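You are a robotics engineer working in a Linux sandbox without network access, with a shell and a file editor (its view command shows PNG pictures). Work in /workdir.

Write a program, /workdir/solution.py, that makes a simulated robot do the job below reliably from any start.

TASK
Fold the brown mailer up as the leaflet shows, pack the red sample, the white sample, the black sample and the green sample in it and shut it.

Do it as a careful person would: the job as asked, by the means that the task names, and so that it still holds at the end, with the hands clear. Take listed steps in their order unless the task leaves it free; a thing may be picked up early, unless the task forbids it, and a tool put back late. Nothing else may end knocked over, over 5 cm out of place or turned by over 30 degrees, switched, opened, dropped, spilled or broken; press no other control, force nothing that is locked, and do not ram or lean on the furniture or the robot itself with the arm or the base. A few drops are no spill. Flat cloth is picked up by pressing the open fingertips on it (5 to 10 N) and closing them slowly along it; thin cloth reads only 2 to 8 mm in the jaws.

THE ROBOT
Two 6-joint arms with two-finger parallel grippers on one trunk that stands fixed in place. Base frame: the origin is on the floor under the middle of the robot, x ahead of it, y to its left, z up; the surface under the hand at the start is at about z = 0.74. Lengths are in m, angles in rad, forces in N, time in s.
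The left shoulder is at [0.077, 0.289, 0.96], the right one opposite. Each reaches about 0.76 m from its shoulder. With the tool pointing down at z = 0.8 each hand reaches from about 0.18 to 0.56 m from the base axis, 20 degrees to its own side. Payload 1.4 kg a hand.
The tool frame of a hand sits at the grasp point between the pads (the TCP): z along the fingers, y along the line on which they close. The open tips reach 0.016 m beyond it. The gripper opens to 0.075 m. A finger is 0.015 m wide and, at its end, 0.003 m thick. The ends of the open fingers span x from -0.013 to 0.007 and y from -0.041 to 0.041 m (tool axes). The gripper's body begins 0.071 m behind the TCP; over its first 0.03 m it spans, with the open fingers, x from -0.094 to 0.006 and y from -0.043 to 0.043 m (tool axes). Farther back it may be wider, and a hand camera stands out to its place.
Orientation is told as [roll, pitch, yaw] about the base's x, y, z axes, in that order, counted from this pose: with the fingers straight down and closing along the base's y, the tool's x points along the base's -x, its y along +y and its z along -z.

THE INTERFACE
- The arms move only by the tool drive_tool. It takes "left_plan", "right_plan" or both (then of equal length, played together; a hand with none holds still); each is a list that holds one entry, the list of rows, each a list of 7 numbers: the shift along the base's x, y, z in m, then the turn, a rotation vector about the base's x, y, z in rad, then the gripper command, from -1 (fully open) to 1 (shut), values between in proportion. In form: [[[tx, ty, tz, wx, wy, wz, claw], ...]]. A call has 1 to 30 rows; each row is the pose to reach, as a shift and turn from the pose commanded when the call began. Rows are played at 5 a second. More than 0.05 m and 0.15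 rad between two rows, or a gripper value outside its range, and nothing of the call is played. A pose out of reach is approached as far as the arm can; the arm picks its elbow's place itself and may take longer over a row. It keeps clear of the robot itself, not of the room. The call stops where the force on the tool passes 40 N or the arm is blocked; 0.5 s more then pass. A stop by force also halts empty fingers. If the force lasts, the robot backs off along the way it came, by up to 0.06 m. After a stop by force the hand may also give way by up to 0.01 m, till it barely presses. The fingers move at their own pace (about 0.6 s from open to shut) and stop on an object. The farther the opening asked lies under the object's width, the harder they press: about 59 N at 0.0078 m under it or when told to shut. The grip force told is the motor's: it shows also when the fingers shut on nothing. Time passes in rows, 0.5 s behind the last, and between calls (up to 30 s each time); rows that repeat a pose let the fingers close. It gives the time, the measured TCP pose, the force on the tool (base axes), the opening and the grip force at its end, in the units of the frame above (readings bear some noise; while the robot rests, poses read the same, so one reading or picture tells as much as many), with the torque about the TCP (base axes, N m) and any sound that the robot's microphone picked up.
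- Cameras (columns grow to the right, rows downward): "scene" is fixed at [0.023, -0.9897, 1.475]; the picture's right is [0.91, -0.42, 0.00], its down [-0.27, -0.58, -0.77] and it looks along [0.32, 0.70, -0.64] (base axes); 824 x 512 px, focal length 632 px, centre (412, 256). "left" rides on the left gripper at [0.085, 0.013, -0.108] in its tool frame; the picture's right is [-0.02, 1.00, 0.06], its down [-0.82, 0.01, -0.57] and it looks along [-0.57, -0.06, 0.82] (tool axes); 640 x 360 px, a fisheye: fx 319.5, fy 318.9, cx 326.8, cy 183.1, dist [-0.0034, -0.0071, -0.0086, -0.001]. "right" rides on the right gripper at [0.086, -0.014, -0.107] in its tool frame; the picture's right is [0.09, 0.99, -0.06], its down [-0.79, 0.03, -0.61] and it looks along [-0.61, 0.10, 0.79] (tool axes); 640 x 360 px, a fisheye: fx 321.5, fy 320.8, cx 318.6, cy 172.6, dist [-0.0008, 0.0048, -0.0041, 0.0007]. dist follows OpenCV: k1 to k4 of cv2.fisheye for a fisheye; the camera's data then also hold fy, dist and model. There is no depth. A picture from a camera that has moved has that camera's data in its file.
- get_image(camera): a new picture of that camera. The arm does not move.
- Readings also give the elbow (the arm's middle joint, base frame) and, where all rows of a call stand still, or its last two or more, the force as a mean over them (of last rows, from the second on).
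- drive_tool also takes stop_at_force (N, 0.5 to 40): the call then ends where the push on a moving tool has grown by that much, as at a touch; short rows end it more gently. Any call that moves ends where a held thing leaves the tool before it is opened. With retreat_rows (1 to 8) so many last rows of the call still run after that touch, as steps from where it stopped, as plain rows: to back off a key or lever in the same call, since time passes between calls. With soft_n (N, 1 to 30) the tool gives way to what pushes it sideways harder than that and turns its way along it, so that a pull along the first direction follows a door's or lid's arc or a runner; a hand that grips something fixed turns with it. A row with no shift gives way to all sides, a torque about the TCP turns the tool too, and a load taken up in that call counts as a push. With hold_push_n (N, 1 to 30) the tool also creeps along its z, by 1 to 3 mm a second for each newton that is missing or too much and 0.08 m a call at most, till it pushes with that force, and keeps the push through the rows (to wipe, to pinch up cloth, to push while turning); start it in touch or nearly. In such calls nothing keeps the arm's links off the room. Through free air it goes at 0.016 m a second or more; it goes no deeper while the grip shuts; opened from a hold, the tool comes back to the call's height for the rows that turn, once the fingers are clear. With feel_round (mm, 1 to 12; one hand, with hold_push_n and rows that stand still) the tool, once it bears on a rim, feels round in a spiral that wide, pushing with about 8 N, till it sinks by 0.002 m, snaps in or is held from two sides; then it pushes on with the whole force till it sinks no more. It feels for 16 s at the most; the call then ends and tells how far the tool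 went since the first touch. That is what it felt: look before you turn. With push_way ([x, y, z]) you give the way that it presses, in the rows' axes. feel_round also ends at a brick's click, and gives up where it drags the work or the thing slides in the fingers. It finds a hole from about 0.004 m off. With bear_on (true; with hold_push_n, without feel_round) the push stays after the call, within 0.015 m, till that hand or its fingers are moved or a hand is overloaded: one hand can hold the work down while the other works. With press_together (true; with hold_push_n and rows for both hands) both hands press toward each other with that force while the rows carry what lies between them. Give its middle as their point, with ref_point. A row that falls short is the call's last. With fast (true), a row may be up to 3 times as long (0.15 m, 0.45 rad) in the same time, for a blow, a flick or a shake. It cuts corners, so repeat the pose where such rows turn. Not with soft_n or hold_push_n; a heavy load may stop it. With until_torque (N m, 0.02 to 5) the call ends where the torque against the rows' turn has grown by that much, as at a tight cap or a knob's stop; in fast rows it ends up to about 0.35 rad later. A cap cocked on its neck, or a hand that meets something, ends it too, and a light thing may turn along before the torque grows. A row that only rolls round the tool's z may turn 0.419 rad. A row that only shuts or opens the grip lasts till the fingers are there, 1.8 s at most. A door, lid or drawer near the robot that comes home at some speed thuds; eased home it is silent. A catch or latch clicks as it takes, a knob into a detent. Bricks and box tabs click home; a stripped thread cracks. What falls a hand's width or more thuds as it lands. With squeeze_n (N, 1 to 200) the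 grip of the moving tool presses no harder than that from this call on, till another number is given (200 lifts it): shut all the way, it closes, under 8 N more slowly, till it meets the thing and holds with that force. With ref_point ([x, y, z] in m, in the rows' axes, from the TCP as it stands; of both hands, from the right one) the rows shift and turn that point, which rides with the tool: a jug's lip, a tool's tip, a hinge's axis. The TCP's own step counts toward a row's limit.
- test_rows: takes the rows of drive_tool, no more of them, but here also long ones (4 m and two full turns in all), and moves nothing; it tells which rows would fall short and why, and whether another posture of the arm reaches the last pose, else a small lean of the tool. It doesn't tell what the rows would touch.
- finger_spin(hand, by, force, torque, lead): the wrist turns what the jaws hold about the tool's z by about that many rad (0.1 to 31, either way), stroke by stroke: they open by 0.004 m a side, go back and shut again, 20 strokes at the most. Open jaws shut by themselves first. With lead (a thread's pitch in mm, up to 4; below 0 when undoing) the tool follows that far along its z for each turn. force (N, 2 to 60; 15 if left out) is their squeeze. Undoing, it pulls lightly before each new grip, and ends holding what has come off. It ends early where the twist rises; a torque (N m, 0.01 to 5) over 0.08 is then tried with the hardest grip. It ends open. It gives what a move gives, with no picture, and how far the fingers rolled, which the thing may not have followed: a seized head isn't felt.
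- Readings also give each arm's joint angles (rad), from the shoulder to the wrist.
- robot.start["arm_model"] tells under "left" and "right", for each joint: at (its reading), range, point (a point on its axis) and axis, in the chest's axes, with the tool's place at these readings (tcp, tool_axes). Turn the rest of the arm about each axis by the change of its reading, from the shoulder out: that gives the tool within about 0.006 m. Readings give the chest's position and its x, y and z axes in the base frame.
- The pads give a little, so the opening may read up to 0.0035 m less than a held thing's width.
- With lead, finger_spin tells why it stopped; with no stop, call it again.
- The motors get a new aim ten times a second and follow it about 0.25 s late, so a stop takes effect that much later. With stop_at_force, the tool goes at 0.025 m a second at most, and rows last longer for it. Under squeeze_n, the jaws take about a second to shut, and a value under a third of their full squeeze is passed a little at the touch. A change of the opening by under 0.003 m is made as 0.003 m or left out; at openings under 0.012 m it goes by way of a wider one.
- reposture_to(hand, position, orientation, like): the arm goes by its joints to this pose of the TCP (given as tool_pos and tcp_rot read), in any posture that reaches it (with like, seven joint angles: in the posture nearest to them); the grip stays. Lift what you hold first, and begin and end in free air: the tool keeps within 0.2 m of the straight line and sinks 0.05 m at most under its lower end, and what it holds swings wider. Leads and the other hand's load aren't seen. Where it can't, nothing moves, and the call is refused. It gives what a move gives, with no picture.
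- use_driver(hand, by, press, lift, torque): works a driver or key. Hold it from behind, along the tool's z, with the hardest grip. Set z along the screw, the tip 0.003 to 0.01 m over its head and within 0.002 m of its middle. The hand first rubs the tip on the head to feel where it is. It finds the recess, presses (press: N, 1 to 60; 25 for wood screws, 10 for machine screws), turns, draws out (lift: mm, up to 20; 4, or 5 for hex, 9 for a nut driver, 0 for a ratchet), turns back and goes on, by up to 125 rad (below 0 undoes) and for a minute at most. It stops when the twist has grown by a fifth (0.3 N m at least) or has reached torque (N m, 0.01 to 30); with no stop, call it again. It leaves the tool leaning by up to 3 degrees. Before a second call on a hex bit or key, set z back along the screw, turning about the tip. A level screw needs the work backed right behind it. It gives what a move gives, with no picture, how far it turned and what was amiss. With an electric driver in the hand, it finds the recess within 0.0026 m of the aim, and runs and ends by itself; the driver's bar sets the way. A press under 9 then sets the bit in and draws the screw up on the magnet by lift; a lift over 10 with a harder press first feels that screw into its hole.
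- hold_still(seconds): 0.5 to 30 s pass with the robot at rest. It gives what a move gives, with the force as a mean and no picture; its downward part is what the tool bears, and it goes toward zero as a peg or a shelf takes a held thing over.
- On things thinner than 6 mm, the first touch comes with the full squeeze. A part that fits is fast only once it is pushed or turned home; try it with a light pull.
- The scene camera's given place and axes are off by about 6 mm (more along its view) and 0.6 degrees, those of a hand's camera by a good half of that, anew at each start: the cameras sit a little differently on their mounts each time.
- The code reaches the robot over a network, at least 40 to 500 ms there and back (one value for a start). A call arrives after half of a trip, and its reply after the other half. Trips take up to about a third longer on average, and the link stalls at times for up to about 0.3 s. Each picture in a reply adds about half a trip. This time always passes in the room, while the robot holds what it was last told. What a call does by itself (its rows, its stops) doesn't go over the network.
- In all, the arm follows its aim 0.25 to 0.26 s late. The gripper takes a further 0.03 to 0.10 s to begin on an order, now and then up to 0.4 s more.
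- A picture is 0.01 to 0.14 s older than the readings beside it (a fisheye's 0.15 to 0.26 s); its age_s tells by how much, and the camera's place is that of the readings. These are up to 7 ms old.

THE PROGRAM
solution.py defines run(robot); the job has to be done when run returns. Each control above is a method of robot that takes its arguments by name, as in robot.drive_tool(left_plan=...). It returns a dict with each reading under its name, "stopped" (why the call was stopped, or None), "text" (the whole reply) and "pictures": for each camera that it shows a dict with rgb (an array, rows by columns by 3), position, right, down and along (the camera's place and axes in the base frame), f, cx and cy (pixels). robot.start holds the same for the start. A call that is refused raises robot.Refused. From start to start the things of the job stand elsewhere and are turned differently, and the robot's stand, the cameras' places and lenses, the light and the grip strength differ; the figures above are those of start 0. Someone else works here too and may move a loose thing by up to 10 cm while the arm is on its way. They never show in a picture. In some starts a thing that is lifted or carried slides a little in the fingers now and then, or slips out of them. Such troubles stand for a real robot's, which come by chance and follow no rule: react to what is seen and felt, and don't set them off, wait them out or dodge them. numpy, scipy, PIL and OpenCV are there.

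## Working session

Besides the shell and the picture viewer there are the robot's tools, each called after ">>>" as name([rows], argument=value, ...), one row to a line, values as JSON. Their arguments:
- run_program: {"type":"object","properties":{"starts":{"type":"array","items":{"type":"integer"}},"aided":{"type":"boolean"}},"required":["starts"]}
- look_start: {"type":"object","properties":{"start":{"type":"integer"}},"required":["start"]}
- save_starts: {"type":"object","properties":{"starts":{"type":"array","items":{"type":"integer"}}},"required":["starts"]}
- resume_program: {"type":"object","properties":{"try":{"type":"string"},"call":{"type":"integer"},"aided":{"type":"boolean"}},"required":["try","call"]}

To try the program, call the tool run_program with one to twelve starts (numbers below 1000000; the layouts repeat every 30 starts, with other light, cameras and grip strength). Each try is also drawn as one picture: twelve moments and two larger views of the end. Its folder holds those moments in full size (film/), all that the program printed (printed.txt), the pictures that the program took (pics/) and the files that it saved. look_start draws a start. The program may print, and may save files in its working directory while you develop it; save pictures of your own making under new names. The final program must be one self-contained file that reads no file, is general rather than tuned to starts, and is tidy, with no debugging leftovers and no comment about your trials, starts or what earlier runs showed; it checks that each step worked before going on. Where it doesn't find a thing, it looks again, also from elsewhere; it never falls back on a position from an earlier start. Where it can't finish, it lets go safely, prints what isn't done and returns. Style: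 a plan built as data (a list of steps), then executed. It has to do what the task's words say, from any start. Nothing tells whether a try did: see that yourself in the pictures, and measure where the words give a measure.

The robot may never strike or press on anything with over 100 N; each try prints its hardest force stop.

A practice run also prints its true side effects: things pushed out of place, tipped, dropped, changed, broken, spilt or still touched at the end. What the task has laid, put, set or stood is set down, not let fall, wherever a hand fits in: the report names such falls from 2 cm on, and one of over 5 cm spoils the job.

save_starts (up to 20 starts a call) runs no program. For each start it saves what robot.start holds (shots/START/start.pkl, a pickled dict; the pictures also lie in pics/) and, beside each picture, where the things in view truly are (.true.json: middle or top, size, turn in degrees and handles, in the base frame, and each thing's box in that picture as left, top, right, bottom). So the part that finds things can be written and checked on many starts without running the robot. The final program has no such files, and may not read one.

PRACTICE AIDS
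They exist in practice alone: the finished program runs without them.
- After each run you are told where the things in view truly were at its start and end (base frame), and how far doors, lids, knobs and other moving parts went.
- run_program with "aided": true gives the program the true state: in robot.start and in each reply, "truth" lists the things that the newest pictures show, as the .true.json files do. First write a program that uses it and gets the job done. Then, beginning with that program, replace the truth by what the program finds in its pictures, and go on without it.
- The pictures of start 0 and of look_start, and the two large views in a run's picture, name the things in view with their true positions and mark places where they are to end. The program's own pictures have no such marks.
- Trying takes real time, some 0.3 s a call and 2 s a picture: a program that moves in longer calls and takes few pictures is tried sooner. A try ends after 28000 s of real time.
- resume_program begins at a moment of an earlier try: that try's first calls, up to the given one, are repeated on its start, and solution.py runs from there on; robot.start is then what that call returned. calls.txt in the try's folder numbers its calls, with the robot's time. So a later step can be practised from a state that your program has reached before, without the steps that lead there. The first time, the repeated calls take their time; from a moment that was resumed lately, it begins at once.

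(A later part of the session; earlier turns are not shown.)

>>> run_program(starts=[34,48,51,53,56,58,59,33,35,37], aided=true)

```text
start 34: the program ran to its end; ended at 546 s after 234 calls; force stops 0; side effects: none; picture: runs/084_start34/film.png
truly, at the start (base frame, m): brown mailer middle [0.285, 0.037, 0.732], turned -86.0 degrees; red sample middle [0.247, -0.27, 0.739], turned -11.0 degrees; brown mailer inside top [0.289, 0.037, 0.733], turned -86.0 degrees; white sample middle [0.402, -0.172, 0.739], turned -16.0 degrees; black sample middle [0.559, 0.238, 0.739], turned -161.0 degrees; green sample middle [0.372, 0.416, 0.739], turned -46.0 degrees; brown mailer right outer wall middle [0.293, -0.098, 0.732], turned to 0.0 degrees (shut 90.0, open 0.0); brown mailer right wall top middle [0.295, -0.133, 0.732], turned to 0.0 degrees (shut 90.0, open 0.0); brown mailer right inner wall middle [0.297, -0.167, 0.732], turned to 0.0 degrees (shut 90.0, open 0.0); brown mailer right back ear middle [0.387, -0.086, 0.732], turned to 0.0 degrees (shut 90.0, open 0.0); brown mailer right front ear middle [0.199, -0.098, 0.732], turned to -0.0 degrees (shut 90.0, open 0.0); brown mailer left outer wall middle [0.276, 0.171, 0.732], turned to 0.0 degrees (shut 90.0, open 0.0); brown mailer left wall top middle [0.274, 0.206, 0.732], turned to 0.0 degrees (shut 90.0, open 0.0); brown mailer left back ear middle [0.37, 0.171, 0.732], turned to 0.0 degrees (shut 90.0, open 0.0); brown mailer left inner wall middle [0.272, 0.24, 0.732], turned to 0.0 degrees (shut 90.0, open 0.0); brown mailer back wall middle [0.38, 0.043, 0.732], turned to -0.0 degrees (shut 90.0, open 0.0)
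truly, at the end (base frame, m): brown mailer middle [0.433, 0.111, 0.732], turned -153.0 degrees; red sample middle [0.247, -0.27, 0.739], turned -11.0 degrees; brown mailer inside top [0.435, 0.108, 0.733], turned -153.0 degrees; white sample middle [0.396, -0.33, 0.739], turned -15.0 degrees; black sample middle [0.516, 0.331, 0.739], turned -162.0 degrees; green sample middle [0.299, 0.467, 0.739], turned -53.0 degrees; brown mailer front wall middle [0.403, 0.17, 0.763], turned to 86.3 degrees (shut 90.0, open 0.0); brown mailer right wall top middle [0.343, 0.066, 0.795], turned to 92.6 degrees (shut 90.0, open 0.0); brown mailer right inner wall middle [0.347, 0.068, 0.764], turned to 86.8 degrees (shut 90.0, open 0.0); brown mailer right outer wall middle [0.341, 0.065, 0.764], turned to 89.5 degrees (shut 90.0, open 0.0); brown mailer right lid wing middle [0.379, -0.019, 0.857], turned to -50.8 degrees (shut 90.0, open 0.0); brown mailer tuck flap middle [0.469, 0.04, 0.947], turned to -0.0 degrees (shut 90.0, open 0.0); brown mailer left front ear middle [0.506, 0.19, 0.764], turned to 89.5 degrees (shut 90.0, open 0.0); brown mailer right back ear middle [0.36, 0.033, 0.764], turned to 89.5 degrees (shut 90.0, open 0.0); brown mailer lid middle [0.466, 0.046, 0.857], turned to -0.5 degrees (shut 90.0, open 0.0); white spirit bottle middle [0.326, 0.594, 0.854], turned -9.0 degrees
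truly, parts that move: brown mailer right outer wall turns from 90 (shut) to 0 (open) degrees: 0 at the start, 0 to 90.4 on the way, 89.5 at the end; brown mailer right wall top turns from 90 (shut) to 0 (open) degrees: 0 at the start, 0 to 99.1 on the way, 92.6 at the end; brown mailer right inner wall turns from 90 (shut) to 0 (open) degrees: 0 at the start, 0 to 109.8 on the way, 86.8 at the end; brown mailer right back ear turns from 90 (shut) to 0 (open) degrees: 0 at the start, 0 to 90.6 on the way, 89.5 at the end; brown mailer right front ear turns from 90 (shut) to 0 (open) degrees: -0 at the start, -0 to 90.6 on the way, 89.5 at the end; brown mailer left outer wall turns from 90 (shut) to 0 (open) degrees: 0 at the start, 0 to 0.9 on the way, 0.5 at the end; brown mailer left wall top turns from 90 (shut) to 0 (open) degrees: 0 at the start, 0 to 40.7 on the way, 17.1 at the end; brown mailer left back ear turns from 90 (shut) to 0 (open) degrees: 0 at the start, 0 to 91 on the way, 89.2 at the end
move samples out of the way: the green sample is not where it was seen
lock the left side: the tabs of the left side have not clicked home
lock the left side: a pose was out of reach
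lock the left side: a pose was out of reach
lock the left side: a pose was out of reach
Not done: lock the left side; set the box straight for packing; pack the red sam

start 48: the program ran to its end; ended at 841 s after 386 calls; force stops 1, the hardest at 44 N; side effects: none; picture: runs/084_start48/film.png
truly, at the start (base frame, m): brown mailer middle [0.39, -0.097, 0.732], turned -93.0 degrees; red sample middle [0.475, 0.283, 0.739], turned 169.0 degrees; brown mailer inside top [0.394, -0.097, 0.733], turned -93.0 degrees; white sample middle [0.335, 0.281, 0.739], turned 132.0 degrees; black sample middle [0.475, -0.36, 0.739], turned 141.0 degrees; green sample middle [0.384, -0.38, 0.739], turned -158.0 degrees; brown mailer left front ear middle [0.302, 0.036, 0.732], turned to -0.0 degrees (shut 90.0, open 0.0); brown mailer left wall top middle [0.398, 0.073, 0.732], turned to 0.0 degrees (shut 90.0, open 0.0); brown mailer left outer wall middle [0.397, 0.038, 0.732], turned to 0.0 degrees (shut 90.0, open 0.0); brown mailer left inner wall middle [0.4, 0.107, 0.732], turned to 0.0 degrees (shut 90.0, open 0.0); brown mailer front wall middle [0.295, -0.092, 0.732], turned to 0.0 degrees (shut 90.0, open 0.0); brown mailer left back ear middle [0.49, 0.027, 0.732], turned to 0.0 degrees (shut 90.0, open 0.0); wood stain tin middle [0.448, -0.637, 0.789], turned 3.0 degrees; brown mailer back wall middle [0.486, -0.101, 0.732], turned to -0.0 degrees (shut 90.0, open 0.0); brown mailer right inner wall middle [0.381, -0.301, 0.732], turned to 0.0 degrees (shut 90.0, open 0.0); brown mailer right front ear middle [0.29, -0.221, 0.732], turned to -0.0 degrees (shut 90.0, open 0.0)
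truly, at the end (base frame, m): brown mailer right wall top middle [0.382, -0.103, 0.795], turned to 93.6 degrees (shut 90.0, open 0.0); brown mailer left wall top middle [0.384, 0.097, 0.795], turned to 92.4 degrees (shut 90.0, open 0.0); brown mailer right lid wing middle [0.382, -0.094, 0.769], turned to 91.8 degrees (shut 90.0, open 0.0); brown mailer left lid wing middle [0.384, 0.088, 0.769], turned to 92.2 degrees (shut 90.0, open 0.0); brown mailer right outer wall middle [0.382, -0.107, 0.764], turned to 89.6 degrees (shut 90.0, open 0.0); brown mailer left outer wall middle [0.384, 0.1, 0.764], turned to 89.6 degrees (shut 90.0, open 0.0); brown mailer right inner wall middle [0.382, -0.1, 0.763], turned to 85.7 degrees (shut 90.0, open 0.0); brown mailer left inner wall middle [0.384, 0.093, 0.764], turned to 87.0 degrees (shut 90.0, open 0.0); brown mailer lid middle [0.384, -0.003, 0.793], turned to 91.0 degrees (shut 90.0, open 0.0); brown mailer front wall middle [0.319, -0.002, 0.763], turned to 89.2 degrees (shut 90.0, open 0.0); brown mailer tuck flap middle [0.322, -0.003, 0.762], turned to 88.6 degrees (shut 90.0, open 0.0); brown mailer back wall middle [0.447, -0.004, 0.764], turned to 91.1 degrees (shut 90.0, open 0.0); glue bottle middle [0.375, 0.443, 0.818], turned -132.0 degrees; white spirit bottle middle [0.678, 0.359, 0.854], turned -37.0 degrees
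truly, parts that move: brown mailer left front ear turns from 90 (shut) to 0 (open) degrees: -0 at the start, -0 to 94.4 on the way, 89.6 at the end; brown mailer left wall top turns from 90 (shut) to 0 (open) degrees: 0 at the start, 0 to 99.2 on the way, 92.4 at the end; brown mailer left outer wall turns from 90 (shut) to 0 (open) degrees: 0 at the start, 0 to 90.4 on the way, 89.6 at the end; brown mailer left inner wall turns from 90 (shut) to 0 (open) degrees: 0 at the start, 0 to 110.2 on the way, 87 at the end; brown mailer front wall turns from 90 (shut) to 0 (open) degrees: 0 at the start, 0 to 92.1 on the way, 89.2 at the end; brown mailer left back ear turns from 90 (shut) to 0 (open) degrees: 0 at the start, 0 to 90.7 on the way, 89.6 at the end; brown mailer back wall turns from 90 (shut) to 0 (open) degrees: -0 at the start, -0 to 91.2 on the way, 91.1 at the end; brown mailer right inner wall turns from 90 (shut) to 0 (open) degrees: 0 at the start, 0 to 109.8 on the way, 85.7 at the end
lock the left side: stopped in row 5 (left hand): the force on the too
The mailer is folded, packed and shut.

start 51: the program ran to its end; ended at 817 s after 405 calls; force stops 0; side effects: none; picture: runs/084_start51/film.png
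truly, at the start (base frame, m): brown mailer middle [0.388, 0.018, 0.742], turned -107.0 degrees; red sample middle [0.43, 0.331, 0.749], turned -162.0 degrees; brown mailer inside top [0.392, 0.017, 0.743], turned -107.0 degrees; white sample middle [0.278, -0.354, 0.749], turned -44.0 degrees; black sample middle [0.31, -0.26, 0.749], turned 48.0 degrees; green sample middle [0.304, 0.377, 0.749], turned 18.0 degrees; brown mailer right outer wall middle [0.348, -0.11, 0.742], turned to 0.0 degrees (shut 90.0, open 0.0); brown mailer right wall top middle [0.337, -0.144, 0.742], turned to 0.0 degrees (shut 90.0, open 0.0); brown mailer right front ear middle [0.26, -0.076, 0.742], turned to -0.0 degrees (shut 90.0, open 0.0); brown mailer right inner wall middle [0.327, -0.176, 0.742], turned to 0.0 degrees (shut 90.0, open 0.0); brown mailer left front ear middle [0.337, 0.169, 0.742], turned to -0.0 degrees (shut 90.0, open 0.0); brown mailer front wall middle [0.297, 0.047, 0.742], turned to 0.0 degrees (shut 90.0, open 0.0); brown mailer right back ear middle [0.44, -0.133, 0.742], turned to 0.0 degrees (shut 90.0, open 0.0); brown mailer left outer wall middle [0.429, 0.147, 0.742], turned to 0.0 degrees (shut 90.0, open 0.0); brown mailer left wall top middle [0.439, 0.18, 0.742], turned to 0.0 degrees (shut 90.0, open 0.0); brown mailer back wall middle [0.48, -0.01, 0.742], turned to -0.0 degrees (shut 90.0, open 0.0)
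truly, at the end (base frame, m): brown mailer left wall top middle [0.383, 0.101, 0.805], turned to 91.0 degrees (shut 90.0, open 0.0); brown mailer right wall top middle [0.383, -0.1, 0.805], turned to 93.9 degrees (shut 90.0, open 0.0); brown mailer right front ear middle [0.348, -0.1, 0.773], turned to 89.6 degrees (shut 90.0, open 0.0); brown mailer left lid wing middle [0.383, 0.092, 0.779], turned to 91.4 degrees (shut 90.0, open 0.0); brown mailer right lid wing middle [0.383, -0.091, 0.779], turned to 91.5 degrees (shut 90.0, open 0.0); brown mailer left outer wall middle [0.383, 0.104, 0.774], turned to 89.6 degrees (shut 90.0, open 0.0); brown mailer left inner wall middle [0.383, 0.097, 0.774], turned to 88.4 degrees (shut 90.0, open 0.0); brown mailer right outer wall middle [0.383, -0.103, 0.774], turned to 89.6 degrees (shut 90.0, open 0.0); brown mailer right inner wall middle [0.383, -0.096, 0.774], turned to 85.4 degrees (shut 90.0, open 0.0); brown mailer lid middle [0.384, 0.0, 0.803], turned to 90.9 degrees (shut 90.0, open 0.0); brown mailer front wall middle [0.319, 0.0, 0.773], turned to 89.2 degrees (shut 90.0, open 0.0); brown mailer tuck flap middle [0.322, 0.0, 0.772], turned to 88.7 degrees (shut 90.0, open 0.0); brown mailer back wall middle [0.447, 0.0, 0.774], turned to 91.2 degrees (shut 90.0, open 0.0); wood stain tin middle [0.335, 0.553, 0.799], turned -97.0 degrees
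truly, parts that move: brown mailer right outer wall turns from 90 (shut) to 0 (open) degrees: 0 at the start, 0 to 90.4 on the way, 89.6 at the end; brown mailer right wall top turns from 90 (shut) to 0 (open) degrees: 0 at the start, 0 to 99.2 on the way, 93.9 at the end; brown mailer right front ear turns from 90 (shut) to 0 (open) degrees: -0 at the start, -0 to 90.5 on the way, 89.6 at the end; brown mailer right inner wall turns from 90 (shut) to 0 (open) degrees: 0 at the start, 0 to 109.9 on the way, 85.4 at the end; brown mailer left front ear turns from 90 (shut) to 0 (open) degrees: -0 at the start, -0 to 95 on the way, 89.6 at the end; brown mailer front wall turns from 90 (shut) to 0 (open) degrees: 0 at the start, 0 to 92.1 on the way, 89.2 at the end; brown mailer right back ear turns from 90 (shut) to 0 (open) degrees: 0 at the start, 0 to 90.6 on the way, 89.6 at the end; brown mailer left outer wall turns from 90 (shut) to 0 (open) degrees: 0 at the start, 0 to 90.4 on the way, 89.6 at the end
lock the left side: the tabs of the left side have not clicked home
pack the white sample: the white sample is not where it was seen
The mailer is folded, packed and shut.

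start 53: the program ran to its end; ended at 1076 s after 460 calls; force stops 2, the hardest at 42 N; side effects: none; picture: runs/084_start53/film.png
truly, at the start (base frame, m): brown mailer middle [0.413, -0.149, 0.733], turned -95.0 degrees; red sample middle [0.235, -0.424, 0.74], turned -61.0 degrees; brown mailer inside top [0.417, -0.15, 0.734], turned -95.0 degrees; white sample middle [0.422, 0.15, 0.74], turned -126.0 degrees; black sample middle [0.366, -0.46, 0.74], turned 137.0 degrees; green sample middle [0.397, 0.32, 0.74], turned -171.0 degrees; brown mailer left front ear middle [0.33, -0.014, 0.733], turned to -0.0 degrees (shut 90.0, open 0.0); brown mailer right front ear middle [0.309, -0.27, 0.733], turned to -0.0 degrees (shut 90.0, open 0.0); brown mailer left outer wall middle [0.424, -0.015, 0.733], turned to 0.0 degrees (shut 90.0, open 0.0); brown mailer left wall top middle [0.427, 0.02, 0.733], turned to 0.0 degrees (shut 90.0, open 0.0); brown mailer left inner wall middle [0.429, 0.054, 0.733], turned to 0.0 degrees (shut 90.0, open 0.0); brown mailer front wall middle [0.318, -0.142, 0.733], turned to 0.0 degrees (shut 90.0, open 0.0); brown mailer right outer wall middle [0.403, -0.284, 0.733], turned to 0.0 degrees (shut 90.0, open 0.0); brown mailer right wall top middle [0.4, -0.319, 0.733], turned to 0.0 degrees (shut 90.0, open 0.0); brown mailer right inner wall middle [0.397, -0.353, 0.733], turned to 0.0 degrees (shut 90.0, open 0.0); brown mailer left back ear middle [0.517, -0.029, 0.733], turned to 0.0 degrees (shut 90.0, open 0.0)
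truly, at the end (base frame, m): brown mailer middle [0.469, -0.006, 0.733], turned -69.0 degrees; red sample middle [0.519, -0.031, 0.743], turned -71.0 degrees; white sample middle [0.487, 0.047, 0.743], turned -70.0 degrees; black sample middle [0.469, -0.05, 0.743], turned 108.0 degrees; green sample middle [0.434, 0.03, 0.743], turned -70.0 degrees; brown mailer left lid wing middle [0.434, 0.078, 0.811], turned to 92.4 degrees (shut 90.0, open 0.0); brown mailer left wall top middle [0.434, 0.088, 0.796], turned to 81.5 degrees (shut 90.0, open 0.0); brown mailer tuck flap middle [0.403, -0.031, 0.862], turned to 36.7 degrees (shut 90.0, open 0.0); brown mailer left outer wall middle [0.432, 0.091, 0.764], turned to 89.6 degrees (shut 90.0, open 0.0); brown mailer left inner wall middle [0.435, 0.084, 0.766], turned to 97.8 degrees (shut 90.0, open 0.0); white spirit bottle middle [0.477, 0.5, 0.854], turned 163.0 degrees; brown mailer front wall middle [0.409, -0.029, 0.764], turned to 90.9 degrees (shut 90.0, open 0.0); brown mailer right outer wall middle [0.505, -0.103, 0.764], turned to 89.6 degrees (shut 90.0, open 0.0); brown mailer lid middle [0.478, -0.003, 0.83], turned to 55.8 degrees (shut 90.0, open 0.0); brown mailer back wall middle [0.528, 0.016, 0.764], turned to 91.2 degrees (shut 90.0, open 0.0); leaflet middle [0.602, -0.527, 0.864], turned -100.0 degrees
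truly, parts that move: brown mailer left front ear turns from 90 (shut) to 0 (open) degrees: -0 at the start, -0 to 95.6 on the way, 89.6 at the end; brown mailer right front ear turns from 90 (shut) to 0 (open) degrees: -0 at the start, -0 to 91 on the way, 89.6 at the end; brown mailer left outer wall turns from 90 (shut) to 0 (open) degrees: 0 at the start, 0 to 90.4 on the way, 89.6 at the end; brown mailer left wall top turns from 90 (shut) to 0 (open) degrees: 0 at the start, 0 to 99.1 on the way, 81.5 at the end; brown mailer left inner wall turns from 90 (shut) to 0 (open) degrees: 0 at the start, 0 to 109.7 on the way, 97.8 at the end; brown mailer front wall turns from 90 (shut) to 0 (open) degrees: 0 at the start, 0 to 92.1 on the way, 90.9 at the end; brown mailer right outer wall turns from 90 (shut) to 0 (open) degrees: 0 at the start, 0 to 90.4 on the way, 89.6 at the end; brown mailer right wall top turns from 90 (shut) to 0 (open) degrees: 0 at the start, 0 to 98.2 on the way, 92.3 at the end
lock the left side: stopped in row 5 (left hand): the force on the too
lock the left side: a pose was out of reach
shut the lid: it does not look done
shut the lid: it does not look done
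shut the lid: it does not look done
shut the lid: it does not look done
Not done: shut the lid

start 56: the program ran to its end; ended at 781 s after 343 calls; force stops 2, the hardest at 49 N; side effects: none; picture: runs/084_start56/film.png
truly, at the start (base frame, m): brown mailer middle [0.41, 0.069, 0.738], turned -92.0 degrees; red sample middle [0.392, 0.388, 0.745], turned 0.0 degrees; brown mailer inside top [0.414, 0.069, 0.739], turned -92.0 degrees; white sample middle [0.592, 0.298, 0.745], turned -43.0 degrees; black sample middle [0.585, -0.261, 0.745], turned -169.0 degrees; green sample middle [0.493, -0.345, 0.745], turned 89.0 degrees; brown mailer front wall middle [0.315, 0.073, 0.738], turned to 0.0 degrees (shut 90.0, open 0.0); brown mailer left front ear middle [0.321, 0.201, 0.738], turned to -0.0 degrees (shut 90.0, open 0.0); brown mailer right front ear middle [0.311, -0.056, 0.738], turned to -0.0 degrees (shut 90.0, open 0.0); brown mailer right inner wall middle [0.403, -0.135, 0.738], turned to 0.0 degrees (shut 90.0, open 0.0); brown mailer right wall top middle [0.404, -0.101, 0.738], turned to 0.0 degrees (shut 90.0, open 0.0); brown mailer right outer wall middle [0.405, -0.066, 0.738], turned to 0.0 degrees (shut 90.0, open 0.0); brown mailer left outer wall middle [0.415, 0.204, 0.738], turned to 0.0 degrees (shut 90.0, open 0.0); brown mailer left wall top middle [0.416, 0.239, 0.738], turned to 0.0 degrees (shut 90.0, open 0.0); brown mailer left inner wall middle [0.418, 0.273, 0.738], turned to 0.0 degrees (shut 90.0, open 0.0); brown mailer back wall middle [0.506, 0.066, 0.738], turned to -0.0 degrees (shut 90.0, open 0.0)
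truly, at the end (base frame, m): brown mailer left wall top middle [0.382, 0.101, 0.801], turned to 92.3 degrees (shut 90.0, open 0.0); brown mailer right wall top middle [0.381, -0.1, 0.801], turned to 93.5 degrees (shut 90.0, open 0.0); brown mailer left lid wing middle [0.382, 0.091, 0.775], turned to 92.3 degrees (shut 90.0, open 0.0); brown mailer right lid wing middle [0.381, -0.091, 0.775], turned to 92.2 degrees (shut 90.0, open 0.0); brown mailer left outer wall middle [0.382, 0.104, 0.77], turned to 89.6 degrees (shut 90.0, open 0.0); brown mailer left inner wall middle [0.382, 0.097, 0.77], turned to 87.1 degrees (shut 90.0, open 0.0); brown mailer right outer wall middle [0.381, -0.103, 0.77], turned to 89.6 degrees (shut 90.0, open 0.0); brown mailer right inner wall middle [0.381, -0.096, 0.769], turned to 85.9 degrees (shut 90.0, open 0.0); brown mailer lid middle [0.382, 0.0, 0.799], turned to 90.9 degrees (shut 90.0, open 0.0); brown mailer front wall middle [0.317, 0.001, 0.769], turned to 89.2 degrees (shut 90.0, open 0.0); brown mailer tuck flap middle [0.32, 0.001, 0.768], turned to 88.7 degrees (shut 90.0, open 0.0); brown mailer back wall middle [0.445, 0.0, 0.77], turned to 91.2 degrees (shut 90.0, open 0.0)
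truly, parts that move: brown mailer front wall turns from 90 (shut) to 0 (open) degrees: 0 at the start, 0 to 92.1 on the way, 89.2 at the end; brown mailer left front ear turns from 90 (shut) to 0 (open) degrees: -0 at the start, -0 to 94.5 on the way, 89.6 at the end; brown mailer right front ear turns from 90 (shut) to 0 (open) degrees: -0 at the start, -0 to 90.9 on the way, 89.6 at the end; brown mailer right inner wall turns from 90 (shut) to 0 (open) degrees: 0 at the start, 0 to 110.7 on the way, 85.9 at the end; brown mailer right wall top turns from 90 (shut) to 0 (open) degrees: 0 at the start, 0 to 99 on the way, 93.5 at the end; brown mailer right outer wall turns from 90 (shut) to 0 (open) degrees: 0 at the start, 0 to 90.4 on the way, 89.6 at the end; brown mailer left outer wall turns from 90 (shut) to 0 (open) degrees: 0 at the start, 0 to 90.4 on the way, 89.6 at the end; brown mailer left wall top turns from 90 (shut) to 0 (open) degrees: 0 at the start, 0 to 99.3 on the way, 92.3 at the end
lock the left side: stopped in row 2 (left hand): the force on the too
The mailer is folded, packed and shut.

start 58: the program ran to its end; ended at 804 s after 366 calls; force stops 0; side effects: none; picture: runs/084_start58/film.png
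truly, at the start (base frame, m): brown mailer middle [0.426, 0.133, 0.745], turned -63.0 degrees; red sample middle [0.328, -0.205, 0.752], turned 43.0 degrees; brown mailer inside top [0.43, 0.134, 0.746], turned -63.0 degrees; white sample middle [0.324, 0.448, 0.752], turned 8.0 degrees; black sample middle [0.508, 0.382, 0.752], turned -175.0 degrees; green sample middle [0.461, -0.163, 0.752], turned 118.0 degrees; brown mailer front wall middle [0.342, 0.089, 0.745], turned to 0.0 degrees (shut 90.0, open 0.0); brown mailer right front ear middle [0.401, -0.025, 0.745], turned to -0.0 degrees (shut 90.0, open 0.0); brown mailer right outer wall middle [0.488, 0.012, 0.745], turned to 0.0 degrees (shut 90.0, open 0.0); brown mailer left front ear middle [0.284, 0.204, 0.745], turned to -0.0 degrees (shut 90.0, open 0.0); brown mailer right wall top middle [0.504, -0.019, 0.745], turned to 0.0 degrees (shut 90.0, open 0.0); brown mailer right inner wall middle [0.519, -0.049, 0.745], turned to 0.0 degrees (shut 90.0, open 0.0); brown mailer left inner wall middle [0.333, 0.314, 0.745], turned to 0.0 degrees (shut 90.0, open 0.0); brown mailer left outer wall middle [0.365, 0.253, 0.745], turned to 0.0 degrees (shut 90.0, open 0.0); brown mailer left wall top middle [0.349, 0.284, 0.745], turned to 0.0 degrees (shut 90.0, open 0.0); brown mailer right back ear middle [0.569, 0.061, 0.745], turned to 0.0 degrees (shut 90.0, open 0.0)
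truly, at the end (base frame, m): brown mailer right wall top middle [0.382, -0.103, 0.808], turned to 93.2 degrees (shut 90.0, open 0.0); brown mailer left wall top middle [0.382, 0.098, 0.808], turned to 92.3 degrees (shut 90.0, open 0.0); brown mailer right lid wing middle [0.382, -0.094, 0.782], turned to 91.5 degrees (shut 90.0, open 0.0); brown mailer left lid wing middle [0.382, 0.089, 0.782], turned to 92.3 degrees (shut 90.0, open 0.0); brown mailer right outer wall middle [0.382, -0.106, 0.777], turned to 89.6 degrees (shut 90.0, open 0.0); brown mailer left outer wall middle [0.382, 0.101, 0.777], turned to 89.6 degrees (shut 90.0, open 0.0); brown mailer right inner wall middle [0.382, -0.099, 0.777], turned to 86.1 degrees (shut 90.0, open 0.0); brown mailer left inner wall middle [0.382, 0.094, 0.777], turned to 87.1 degrees (shut 90.0, open 0.0); brown mailer lid middle [0.382, -0.003, 0.806], turned to 90.9 degrees (shut 90.0, open 0.0); brown mailer front wall middle [0.317, -0.003, 0.776], turned to 89.2 degrees (shut 90.0, open 0.0); brown mailer tuck flap middle [0.32, -0.003, 0.775], turned to 88.7 degrees (shut 90.0, open 0.0); brown mailer back wall middle [0.445, -0.003, 0.777], turned to 91.2 degrees (shut 90.0, open 0.0); leaflet middle [0.704, -0.318, 0.876], turned -89.0 degrees
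truly, parts that move: brown mailer front wall turns from 90 (shut) to 0 (open) degrees: 0 at the start, 0 to 92.1 on the way, 89.2 at the end; brown mailer right front ear turns from 90 (shut) to 0 (open) degrees: -0 at the start, -0 to 90.9 on the way, 89.6 at the end; brown mailer right outer wall turns from 90 (shut) to 0 (open) degrees: 0 at the start, 0 to 90.4 on the way, 89.6 at the end; brown mailer left front ear turns from 90 (shut) to 0 (open) degrees: -0 at the start, -0 to 97.9 on the way, 89.6 at the end; brown mailer right wall top turns from 90 (shut) to 0 (open) degrees: 0 at the start, -0.1 to 99.2 on the way, 93.2 at the end; brown mailer right inner wall turns from 90 (shut) to 0 (open) degrees: 0 at the start, 0 to 111.2 on the way, 86.1 at the end; brown mailer left inner wall turns from 90 (shut) to 0 (open) degrees: 0 at the start, 0 to 106.7 on the way, 87.1 at the end; brown mailer left outer wall turns from 90 (shut) to 0 (open) degrees: 0 at the start, 0 to 90.4 on the way, 89.6 at the end
The mailer is folded, packed and shut.

start 59: the program ran to its end; ended at 855 s after 416 calls; force stops 1, the hardest at 58 N; side effects: none; picture: runs/084_start59/film.png
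truly, at the start (base frame, m): brown mailer middle [0.364, -0.054, 0.741], turned -109.0 degrees; red sample middle [0.36, 0.29, 0.748], turned -40.0 degrees; brown mailer inside top [0.368, -0.055, 0.742], turned -109.0 degrees; white sample middle [0.448, -0.325, 0.748], turned 101.0 degrees; black sample middle [0.307, -0.392, 0.748], turned 29.0 degrees; green sample middle [0.46, 0.297, 0.748], turned -121.0 degrees; brown mailer left front ear middle [0.316, 0.098, 0.741], turned to -0.0 degrees (shut 90.0, open 0.0); brown mailer left outer wall middle [0.408, 0.074, 0.741], turned to 0.0 degrees (shut 90.0, open 0.0); brown mailer left wall top middle [0.419, 0.107, 0.741], turned to 0.0 degrees (shut 90.0, open 0.0); brown mailer front wall middle [0.274, -0.024, 0.741], turned to 0.0 degrees (shut 90.0, open 0.0); brown mailer left inner wall middle [0.43, 0.139, 0.741], turned to 0.0 degrees (shut 90.0, open 0.0); brown mailer right outer wall middle [0.321, -0.182, 0.741], turned to 0.0 degrees (shut 90.0, open 0.0); brown mailer right wall top middle [0.31, -0.215, 0.741], turned to 0.0 degrees (shut 90.0, open 0.0); brown mailer left back ear middle [0.495, 0.038, 0.741], turned to 0.0 degrees (shut 90.0, open 0.0); brown mailer right front ear middle [0.234, -0.146, 0.741], turned to -0.0 degrees (shut 90.0, open 0.0); brown mailer right inner wall middle [0.299, -0.248, 0.741], turned to 0.0 degrees (shut 90.0, open 0.0)
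truly, at the end (base frame, m): brown mailer left wall top middle [0.388, 0.11, 0.804], turned to 90.7 degrees (shut 90.0, open 0.0); brown mailer right wall top middle [0.386, -0.091, 0.804], turned to 94.2 degrees (shut 90.0, open 0.0); brown mailer left lid wing middle [0.388, 0.101, 0.778], turned to 91.8 degrees (shut 90.0, open 0.0); brown mailer left outer wall middle [0.388, 0.113, 0.773], turned to 89.6 degrees (shut 90.0, open 0.0); brown mailer right lid wing middle [0.386, -0.082, 0.778], turned to 91.4 degrees (shut 90.0, open 0.0); brown mailer left inner wall middle [0.388, 0.106, 0.773], turned to 88.6 degrees (shut 90.0, open 0.0); brown mailer right outer wall middle [0.385, -0.094, 0.773], turned to 89.6 degrees (shut 90.0, open 0.0); brown mailer right inner wall middle [0.386, -0.087, 0.772], turned to 85.1 degrees (shut 90.0, open 0.0); brown mailer lid middle [0.387, 0.01, 0.802], turned to 91.0 degrees (shut 90.0, open 0.0); brown mailer front wall middle [0.322, 0.01, 0.772], turned to 89.2 degrees (shut 90.0, open 0.0); brown mailer tuck flap middle [0.325, 0.01, 0.771], turned to 88.6 degrees (shut 90.0, open 0.0); brown mailer back wall middle [0.45, 0.009, 0.773], turned to 91.2 degrees (shut 90.0, open 0.0); glue bottle middle [0.331, 0.497, 0.827], turned -178.0 degrees; wood stain tin middle [0.479, 0.472, 0.798], turned 174.0 degrees
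truly, parts that move: brown mailer left front ear turns from 90 (shut) to 0 (open) degrees: -0 at the start, -0 to 96.5 on the way, 89.6 at the end; brown mailer left outer wall turns from 90 (shut) to 0 (open) degrees: 0 at the start, 0 to 90.4 on the way, 89.6 at the end; brown mailer left wall top turns from 90 (shut) to 0 (open) degrees: 0 at the start, 0 to 99 on the way, 90.7 at the end; brown mailer front wall turns from 90 (shut) to 0 (open) degrees: 0 at the start, 0 to 92.1 on the way, 89.2 at the end; brown mailer left inner wall turns from 90 (shut) to 0 (open) degrees: 0 at the start, 0 to 108.4 on the way, 88.6 at the end; brown mailer right outer wall turns from 90 (shut) to 0 (open) degrees: 0 at the start, 0 to 90.4 on the way, 89.6 at the end; brown mailer right wall top turns from 90 (shut) to 0 (open) degrees: 0 at the start, 0 to 98.6 on the way, 94.2 at the end; brown mailer left back ear turns from 90 (shut) to 0 (open) degrees: 0 at the start, 0 to 99.6 on the way, 89.6 at the end
lock the left side: stopped in row 2 (left hand): the force on the too
lock the left side: a pose was out of reach
lock the left side: the tabs of the left side have not clicked home
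The mailer is folded, packed and shut.

start 33: the program ran to its end; ended at 505 s after 236 calls; force stops 5, the hardest at 44 N; side effects: none; picture: runs/084_start33/film.png
truly, at the start (base frame, m): brown mailer middle [0.397, -0.002, 0.733], turned -102.0 degrees; red sample middle [0.539, -0.301, 0.74], turned -39.0 degrees; brown mailer inside top [0.401, -0.002, 0.734], turned -102.0 degrees; white sample middle [0.499, 0.277, 0.74], turned -39.0 degrees; black sample middle [0.399, 0.39, 0.74], turned -125.0 degrees; green sample middle [0.45, -0.414, 0.74], turned 31.0 degrees; white spirit bottle middle [0.367, -0.601, 0.855], turned 37.0 degrees; brown mailer left front ear middle [0.333, 0.144, 0.733], turned to -0.0 degrees (shut 90.0, open 0.0); brown mailer front wall middle [0.304, 0.019, 0.733], turned to 0.0 degrees (shut 90.0, open 0.0); brown mailer left outer wall middle [0.426, 0.13, 0.733], turned to 0.0 degrees (shut 90.0, open 0.0); brown mailer left wall top middle [0.434, 0.164, 0.733], turned to 0.0 degrees (shut 90.0, open 0.0); brown mailer left inner wall middle [0.441, 0.198, 0.733], turned to 0.0 degrees (shut 90.0, open 0.0); brown mailer right front ear middle [0.278, -0.107, 0.733], turned to -0.0 degrees (shut 90.0, open 0.0); brown mailer right inner wall middle [0.354, -0.201, 0.733], turned to 0.0 degrees (shut 90.0, open 0.0); brown mailer right wall top middle [0.361, -0.168, 0.733], turned to 0.0 degrees (shut 90.0, open 0.0); brown mailer left back ear middle [0.517, 0.104, 0.733], turned to 0.0 degrees (shut 90.0, open 0.0)
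truly, at the end (base frame, m): brown mailer middle [0.458, 0.062, 0.797], turned -158.0 degrees; red sample middle [0.539, -0.301, 0.74], turned -39.0 degrees; white sample middle [0.497, 0.256, 0.74], turned -36.0 degrees; black sample middle [0.399, 0.39, 0.74], turned -125.0 degrees; green sample middle [0.45, -0.414, 0.74], turned 31.0 degrees; brown mailer right lid wing middle [0.4, -0.101, 0.734], turned to 1.4 degrees (shut 90.0, open 0.0); brown mailer right wall top middle [0.389, -0.034, 0.799], turned to 93.8 degrees (shut 90.0, open 0.0); brown mailer right outer wall middle [0.374, -0.007, 0.798], turned to 89.6 degrees (shut 90.0, open 0.0); brown mailer right inner wall middle [0.381, -0.004, 0.798], turned to 85.5 degrees (shut 90.0, open 0.0); brown mailer front wall middle [0.469, 0.035, 0.862], turned to 89.7 degrees (shut 90.0, open 0.0); white spirit bottle middle [0.367, -0.601, 0.855], turned 37.0 degrees; glue bottle middle [0.463, 0.539, 0.819], turned -157.0 degrees; brown mailer tuck flap middle [0.541, -0.14, 0.733], turned to 0.0 degrees (shut 90.0, open 0.0); brown mailer left front ear middle [0.562, 0.073, 0.833], turned to 89.7 degrees (shut 90.0, open 0.0); brown mailer back wall middle [0.471, 0.03, 0.733], turned to 87.9 degrees (shut 90.0, open 0.0); brown mailer lid middle [0.506, -0.057, 0.733], turned to 0.0 degrees (shut 90.0, open 0.0)
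truly, parts that move: brown mailer left front ear turns from 90 (shut) to 0 (open) degrees: -0 at the start, -0 to 95.2 on the way, 89.7 at the end; brown mailer front wall turns from 90 (shut) to 0 (open) degrees: 0 at the start, 0 to 92.1 on the way, 89.7 at the end; brown mailer left outer wall turns from 90 (shut) to 0 (open) degrees: 0 at the start, 0 to 90.5 on the way, 14.9 at the end; brown mailer left wall top turns from 90 (shut) to 0 (open) degrees: 0 at the start, -0.2 to 79.6 on the way, 23.7 at the end; brown mailer left inner wall turns from 90 (shut) to 0 (open) degrees: 0 at the start, 0 to 138.3 on the way, 69.8 at the end; brown mailer right front ear turns from 90 (shut) to 0 (open) degrees: -0 at the start, -0 to 91 on the way, 89.6 at the end; brown mailer right inner wall turns from 90 (shut) to 0 (open) degrees: 0 at the start, 0 to 110 on the way, 85.5 at the end; brown mailer right wall top turns from 90 (shut) to 0 (open) degrees: 0 at the start, 0 to 98.9 on the way, 93.8 at the end
lock the left side: the right side does not stand
lock the left side: the tabs of the left side have not clicked home
lock the left side: the tabs of the left side have not clicked home
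lock the left side: the right side does not stand
Not done: lock the left side; set the box straight for packing; pack the red sam

start 35: the program ran to its end; ended at 742 s after 369 calls; force stops 1, the hardest at 41 N; side effects: none; picture: runs/084_start35/film.png
truly, at the start (base frame, m): brown mailer middle [0.434, 0.006, 0.748], turned -89.0 degrees; red sample middle [0.486, -0.273, 0.756], turned -174.0 degrees; brown mailer inside top [0.438, 0.006, 0.75], turned -89.0 degrees; white sample middle [0.35, -0.249, 0.756], turned 127.0 degrees; black sample middle [0.426, 0.309, 0.756], turned -63.0 degrees; green sample middle [0.547, 0.349, 0.756], turned 161.0 degrees; brown mailer right front ear middle [0.342, -0.124, 0.748], turned to -0.0 degrees (shut 90.0, open 0.0); brown mailer left front ear middle [0.338, 0.133, 0.748], turned to -0.0 degrees (shut 90.0, open 0.0); brown mailer front wall middle [0.339, 0.005, 0.748], turned to 0.0 degrees (shut 90.0, open 0.0); brown mailer right outer wall middle [0.436, -0.129, 0.748], turned to 0.0 degrees (shut 90.0, open 0.0); brown mailer right wall top middle [0.436, -0.164, 0.748], turned to 0.0 degrees (shut 90.0, open 0.0); brown mailer left outer wall middle [0.432, 0.141, 0.748], turned to 0.0 degrees (shut 90.0, open 0.0); brown mailer left wall top middle [0.431, 0.176, 0.748], turned to 0.0 degrees (shut 90.0, open 0.0); brown mailer right inner wall middle [0.437, -0.198, 0.748], turned to 0.0 degrees (shut 90.0, open 0.0); brown mailer left inner wall middle [0.431, 0.21, 0.748], turned to 0.0 degrees (shut 90.0, open 0.0); brown mailer right back ear middle [0.53, -0.121, 0.748], turned to 0.0 degrees (shut 90.0, open 0.0)
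truly, at the end (base frame, m): brown mailer right wall top middle [0.384, -0.102, 0.811], turned to 92.7 degrees (shut 90.0, open 0.0); brown mailer left wall top middle [0.381, 0.098, 0.811], turned to 92.1 degrees (shut 90.0, open 0.0); brown mailer right lid wing middle [0.383, -0.094, 0.786], turned to 90.6 degrees (shut 90.0, open 0.0); brown mailer left lid wing middle [0.381, 0.089, 0.786], turned to 91.0 degrees (shut 90.0, open 0.0); brown mailer right outer wall middle [0.384, -0.106, 0.78], turned to 89.6 degrees (shut 90.0, open 0.0); brown mailer right inner wall middle [0.384, -0.099, 0.78], turned to 86.6 degrees (shut 90.0, open 0.0); brown mailer left outer wall middle [0.381, 0.101, 0.78], turned to 89.6 degrees (shut 90.0, open 0.0); brown mailer left inner wall middle [0.381, 0.094, 0.78], turned to 87.3 degrees (shut 90.0, open 0.0); brown mailer lid middle [0.383, -0.002, 0.809], turned to 90.9 degrees (shut 90.0, open 0.0); brown mailer front wall middle [0.318, -0.003, 0.78], turned to 89.2 degrees (shut 90.0, open 0.0); brown mailer tuck flap middle [0.321, -0.003, 0.779], turned to 88.7 degrees (shut 90.0, open 0.0); brown mailer back wall middle [0.446, -0.002, 0.78], turned to 91.2 degrees (shut 90.0, open 0.0); white spirit bottle middle [0.42, 0.53, 0.87], turned 30.0 degrees
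truly, parts that move: brown mailer right front ear turns from 90 (shut) to 0 (open) degrees: -0 at the start, -0 to 90.7 on the way, 89.6 at the end; brown mailer left front ear turns from 90 (shut) to 0 (open) degrees: -0 at the start, -0 to 97.6 on the way, 89.6 at the end; brown mailer front wall turns from 90 (shut) to 0 (open) degrees: 0 at the start, 0 to 92.1 on the way, 89.2 at the end; brown mailer right outer wall turns from 90 (shut) to 0 (open) degrees: 0 at the start, 0 to 90.4 on the way, 89.6 at the end; brown mailer right wall top turns from 90 (shut) to 0 (open) degrees: 0 at the start, 0 to 98.4 on the way, 92.7 at the end; brown mailer left outer wall turns from 90 (shut) to 0 (open) degrees: 0 at the start, 0 to 90.4 on the way, 89.6 at the end; brown mailer left wall top turns from 90 (shut) to 0 (open) degrees: 0 at the start, 0 to 99.1 on the way, 92.1 at the end; brown mailer right inner wall turns from 90 (shut) to 0 (open) degrees: 0 at the start, 0 to 110.6 on the way, 86.6 at the end
lock the left side: stopped in row 6 (left hand): the force on the too
The mailer is folded, packed and shut.

start 37: the program ran to its end; ended at 873 s after 415 calls; force stops 0; side effects: none; picture: runs/084_start37/film.png
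truly, at the start (base frame, m): brown mailer middle [0.419, -0.027, 0.746], turned 30.0 degrees; red sample middle [0.522, 0.307, 0.754], turned 15.0 degrees; brown mailer inside top [0.417, -0.024, 0.748], turned 30.0 degrees; white sample middle [0.377, -0.329, 0.754], turned -123.0 degrees; black sample middle [0.479, -0.343, 0.754], turned 32.0 degrees; green sample middle [0.321, 0.362, 0.754], turned 27.0 degrees; brown mailer lid middle [0.325, 0.137, 0.746], turned to -0.0 degrees (shut 90.0, open 0.0); brown mailer back wall middle [0.371, 0.056, 0.746], turned to -0.0 degrees (shut 90.0, open 0.0); brown mailer left lid wing middle [0.224, 0.081, 0.746], turned to 0.0 degrees (shut 90.0, open 0.0); brown mailer left outer wall middle [0.302, -0.094, 0.746], turned to 0.0 degrees (shut 90.0, open 0.0); brown mailer left wall top middle [0.272, -0.112, 0.746], turned to 0.0 degrees (shut 90.0, open 0.0); brown mailer tuck flap middle [0.28, 0.216, 0.746], turned to -0.0 degrees (shut 90.0, open 0.0); brown mailer left front ear middle [0.355, -0.173, 0.746], turned to -0.0 degrees (shut 90.0, open 0.0); brown mailer left inner wall middle [0.242, -0.129, 0.746], turned to 0.0 degrees (shut 90.0, open 0.0); brown mailer left back ear middle [0.261, -0.009, 0.746], turned to 0.0 degrees (shut 90.0, open 0.0); brown mailer right lid wing middle [0.424, 0.196, 0.746], turned to 0.0 degrees (shut 90.0, open 0.0)
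truly, at the end (base frame, m): brown mailer right wall top middle [0.385, -0.098, 0.809], turned to 92.9 degrees (shut 90.0, open 0.0); brown mailer left wall top middle [0.386, 0.102, 0.809], turned to 91.6 degrees (shut 90.0, open 0.0); brown mailer right lid wing middle [0.385, -0.089, 0.783], turned to 92.0 degrees (shut 90.0, open 0.0); brown mailer left lid wing middle [0.386, 0.093, 0.783], turned to 92.0 degrees (shut 90.0, open 0.0); brown mailer left outer wall middle [0.386, 0.105, 0.778], turned to 89.6 degrees (shut 90.0, open 0.0); brown mailer right outer wall middle [0.385, -0.102, 0.778], turned to 89.6 degrees (shut 90.0, open 0.0); brown mailer left inner wall middle [0.386, 0.098, 0.778], turned to 87.8 degrees (shut 90.0, open 0.0); brown mailer right inner wall middle [0.385, -0.095, 0.778], turned to 86.4 degrees (shut 90.0, open 0.0); brown mailer lid middle [0.386, 0.002, 0.807], turned to 91.0 degrees (shut 90.0, open 0.0); brown mailer front wall middle [0.321, 0.002, 0.778], turned to 89.2 degrees (shut 90.0, open 0.0); brown mailer tuck flap middle [0.324, 0.002, 0.777], turned to 88.6 degrees (shut 90.0, open 0.0); brown mailer back wall middle [0.449, 0.001, 0.778], turned to 91.1 degrees (shut 90.0, open 0.0)
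truly, parts that move: brown mailer lid turns from 90 (shut) to 0 (open) degrees: -0 at the start, -1.4 to 91 on the way, 91 at the end; brown mailer back wall turns from 90 (shut) to 0 (open) degrees: -0 at the start, -0.1 to 91.2 on the way, 91.1 at the end; brown mailer left lid wing turns from 90 (shut) to 0 (open) degrees: 0 at the start, -1.4 to 172 on the way, 92 at the end; brown mailer left outer wall turns from 90 (shut) to 0 (open) degrees: 0 at the start, 0 to 90.3 on the way, 89.6 at the end; brown mailer left wall top turns from 90 (shut) to 0 (open) degrees: 0 at the start, 0 to 98.2 on the way, 91.6 at the end; brown mailer tuck flap turns from 90 (shut) to 0 (open) degrees: -0 at the start, -0 to 108.9 on the way, 88.6 at the end; brown mailer left front ear turns from 90 (shut) to 0 (open) degrees: -0 at the start, -0 to 92.9 on the way, 89.6 at the end; brown mailer left inner wall turns from 90 (shut) to 0 (open) degrees: 0 at the start, 0 to 108.4 on the way, 87.8 at the end
move samples out of the way: the red sample is not where it was seen
lock the left side: the tabs of the left side have not clicked home
The mailer is folded, packed and shut.
```

```bash
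cd /workdir && dev/o
```

```text
18:32
== 084_start33
!! lock the left side: the right side does not stand
   fit 0.23 [421.4  25.5 -19.2]
   #150 stopped in row 2 (left hand): the force on the tool passed its limit at 42 N (th
   #157 stopped in row 8 (left hand): the force on the tool passed its limit at 44 N (th
   #160 stopped in row 11 (left hand): the force on the tool passed its limit at 44 N (t
   #163 stopped in row 9 (left hand): the force on the tool passed its limit at 43 N (th
   #166 stopped in row 7 (left hand): the force on the tool passed its limit at 40 N (th
!! lock the left side: the tabs of the left side have not clicked home
!! lock the left side: the tabs of the left side have not clicked home
!! lock the left side: the right side does not stand
#236 505s 11 lock the left sid
#236 505s 11 lock the left side | [432  36 -21 734] err[-25.6 -25.9  47.  -62.6] B88 lbe72 lO15
== 084_start34
   spy green False None true [299. 467. -53. 739.]
!! move samples out of the way: the green sample is not where it was seen
   spy white True [ 400.4 -332.5  164.3] true [ 396. -330.  -15.  739.]
#56 109s 1 move samples out of
!! lock the left side: the tabs of the left side have not clicked home
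   fit 0.50 [403.7  53.5  24.2]
   fit 0.66 [424.3 102.8 -65.9]
   #206 right hand out of reach, approached as far as the arm can: row 20 (row 20: joint
!! lock the left side: a pose was out of reach
   #217 right hand out of reach, approached as far as the arm can: row 11 (row 11: joint
!! lock the left side: a pose was out of reach
   #228 right hand out of reach, approached as far as the arm can: row 11 (row 11: joint
!! lock the left side: a pose was out of reach
#234 546s 11 lock the left sid
#234 546s 11 lock the left side | [434 111 -64 734] err[ 1.  -0.2 -0.7  2.5] F86 B86 rW-51
== 084_start35
   #173 stopped in row 6 (left hand): the force on the tool passed its limit at 41 N (th
!! lock the left side: stopped in row 6 (left hand): the force on the tool passed its limit a
   fit 0.05 [392.7   3.1   3.9]
#198 423s 11 lock the left sid
!! The mailer is folded, packed and shut.
#369 741s 19 shut the lid | [382  -2   1 750] err[-0.8 -0.2 -0.3  1.6] B91 LID91 TK89
== 084_start37
   spy red False None true [548. 393.  22. 754.]
!! move samples out of the way: the red sample is not where it was seen
   spy red True [548.8 397.1  21.5] true [551. 401.  22. 754.]
#45 83s 1 move samples out of 
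   fit 0.14 [397.7 -37.8  90.3]
   fit 0.06 [368.7 -29.5  60. ]
   fit 0.06 [345.    2.8  36.4]
   fit 0.19 [355.5   5.3  28.5]
#94 165s 2 slide the mailer be
!! lock the left side: the tabs of the left side have not clicked home
#244 528s 11 lock the left sid
   spy white True [ 377.8 -208.6   88.3] true [ 382. -206.   88.  754.]
#311 655s 14 pack the white sa
!! The mailer is folded, packed and shut.
#415 872s 19 shut the lid | [385   0   0 746] err[-1.4 -1.6 -0.4 -0.1] B91 LID91 TK89
== 084_start48
   spy green True [ 386.7 -375.7   23.2] true [ 384. -380. -158.  739.]
#21 24s 0 find the mailer and 
   spy red True [475.  287.1 -10.7] true [475. 283. 169. 739.]
   spy red True [490.7 317.  -10. ] true [491. 313. 170. 739.]
   spy white True [262.3 283.9  90.4] true [264. 280.  90. 739.]
#65 127s 1 move samples out of
   #189 stopped in row 5 (left hand): the force on the tool passed its limit at 44 N (th
!! lock the left side: stopped in row 5 (left hand): the force on the tool passed its limit a
#215 488s 11 lock the left sid
   spy red True [384.4 220.4  90.1] true [388. 217. -90. 739.]
#252 559s 13 pack the red samp
   spy black True [ 372.4 -204.3  267.4] true [ 369. -202.  -93.  739.]
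#311 672s 15 pack the black sa
   spy green True [ 374.3 -209.3  267.8] true [ 372. -213.   87.  739.]
#340 727s 16 pack the green sa
!! The mailer is folded, packed and shut.
#386 840s 19 shut the lid | [385  -1   0 734] err[1.8 1.8 0.6 1.8] B91 LID91 TK89
== 084_start51
   spy red True [490.6 348.9  17.9] true [ 494.  345. -162.  749.]
   spy black True [ 367.6 -417.8   86.7] true [ 369. -414.   87.  749.]
#43 79s 1 move samples out of 
   #110 the right forearm leant on something, up to 7 N
#114 217s 8 fold the right bac
!! lock the left side: the tabs of the left side have not clicked home
#211 449s 11 lock the left sid
   spy white True [ 274.4 -351.4  136.5] true [ 278. -354.  -44.  749.]
   spy white True [ 351.5 -176.9   73.9] true [ 346. -196. -107.  749.]
   spy white True [ 343.7 -199.9   73.6] true [ 346. -196. -107.  749.]
!! pack the white sample: the white sample is not where it was seen
#301 614s 14 pack the white sa
   #372 the right forearm leant on something, up to 5 N
#390 776s 18 fold the wings an
!! The mailer is folded, packed and shut.
#405 816s 19 shut the lid | [384   0   0 743] err[ 0.6 -0.3 -0.1  1.5] B91 LID91 TK89
== 084_start53
   gauge left front ear 96 true 89.9
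#92 184s 4 fold the left front
   #181 stopped in row 5 (left hand): the force on the tool passed its limit at 42 N (th
!! lock the left side: stopped in row 5 (left hand): the force on the tool passed its limit a
   fit 0.06 [398.7   0.5   3.8]
   #198 stopped in row 10 (left hand): the force on the tool passed its limit at 40 N (t
   #200 right hand out of reach, approached as far as the arm can: row 1 (row 1: joint 6
!! lock the left side: a pose was out of reach
#210 509s 11 lock the left sid
   spy red True [ 231.9 -421.   119.4] true [ 235. -424.  -61.  740.]
   spy red True [ 376.5 -218.9   90.4] true [ 385. -218.  -91.  740.]
#247 586s 13 pack the red samp
   spy white True [369.6 237.2  92.1] true [374. 237. -87. 740.]
#276 644s 14 pack the white sa
!! shut the lid: it does not look done
!! shut the lid: it does not look done
!! shut the lid: it does not look done
!! shut the lid: it does not look done
#458 1076s 19 shut the lid | [
#458 1076s 19 shut the lid | [468  -7  20 735] err[-0.7 -0.8 -0.6  1.5] B91 LID56 TK37 rT92
== 084_start56
   #125 stopped in row 10 (right hand): the force on the tool passed its limit at 40 N (
#137 328s 10 stand the walls u
   #146 stopped in row 2 (left hand): the force on the tool passed its limit at 49 N (th
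!! lock the left side: stopped in row 2 (left hand): the force on the tool passed its limit a
   fit 0.08 [416.3  31.4  -6.3]
#172 413s 11 lock the left sid
   spy white True [388.7 232.9  87. ] true [389. 228. -92. 745.]
#238 542s 14 pack the white sa
   spy black True [ 366.5 -203.8   87.5] true [ 371. -203.  -92.  745.]
#267 600s 15 pack the black sa
!! The mailer is folded, packed and shut.
#343 779s 19 shut the lid | [381   0   0 739] err[-0.5 -0.1 -0.2  1. ] B91 LID91 TK89
== 084_start58
   fit 0.19 [394.1  71.3  11.1]
#75 143s 2 slide the mailer be
!! The mailer is folded, packed and shut.
#366 803s 19 shut the lid | [383  -1   0 746] err[0.8 1.6 0.1 1.2] B91 LID91 TK89
== 084_start59
   spy green True [506.3 330.9  60.6] true [ 508.  327. -120.  748.]
   spy red True [356.3 293.8 139.8] true [360. 290. -40. 748.]
   spy red True [278.4 298.   99.8] true [281. 294. -81. 748.]
#43 77s 1 move samples out of 
   #172 stopped in row 2 (left hand): the force on the tool passed its limit at 58 N (th
!! lock the left side: stopped in row 2 (left hand): the force on the tool passed its limit a
   fit 0.14 [424.3  34.1 -15.2]
   #185 right hand out of reach, approached as far as the arm can: row 2 (row 2: joint 6
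!! lock the left side: a pose was out of reach
   #190 right hand out of reach, approached as far as the arm can: row 15 (row 15: the a
   fit 0.04 [455.3  27.2 -28.8]
!! lock the left side: the tabs of the left side have not clicked home
#240 510s 11 lock the left sid
   spy red True [278.2 297.8 100.2] true [281. 294. -81. 748.]
   spy red True [387.3 227.4  88.4] true [393. 225.  88. 748.]
#278 580s 13 pack the red samp
   spy white True [ 449.6 -332.5  100.8] true [ 448. -325.  101.  748.]
   spy white True [ 360.7 -201.2  265.3] true [ 360. -212.  -95.  748.]
#308 637s 14 pack the white sa
   spy green True [508.7 332.1  61.4] true [ 508.  327. -120.  748.]
#367 744s 16 pack the green sa
!! The mailer is folded, packed and shut.
#415 854s 19 shut the lid | [386  10  -1 742] err[-0.5  0.2  0.4  0.7] B91 LID91 TK89 lI89
```

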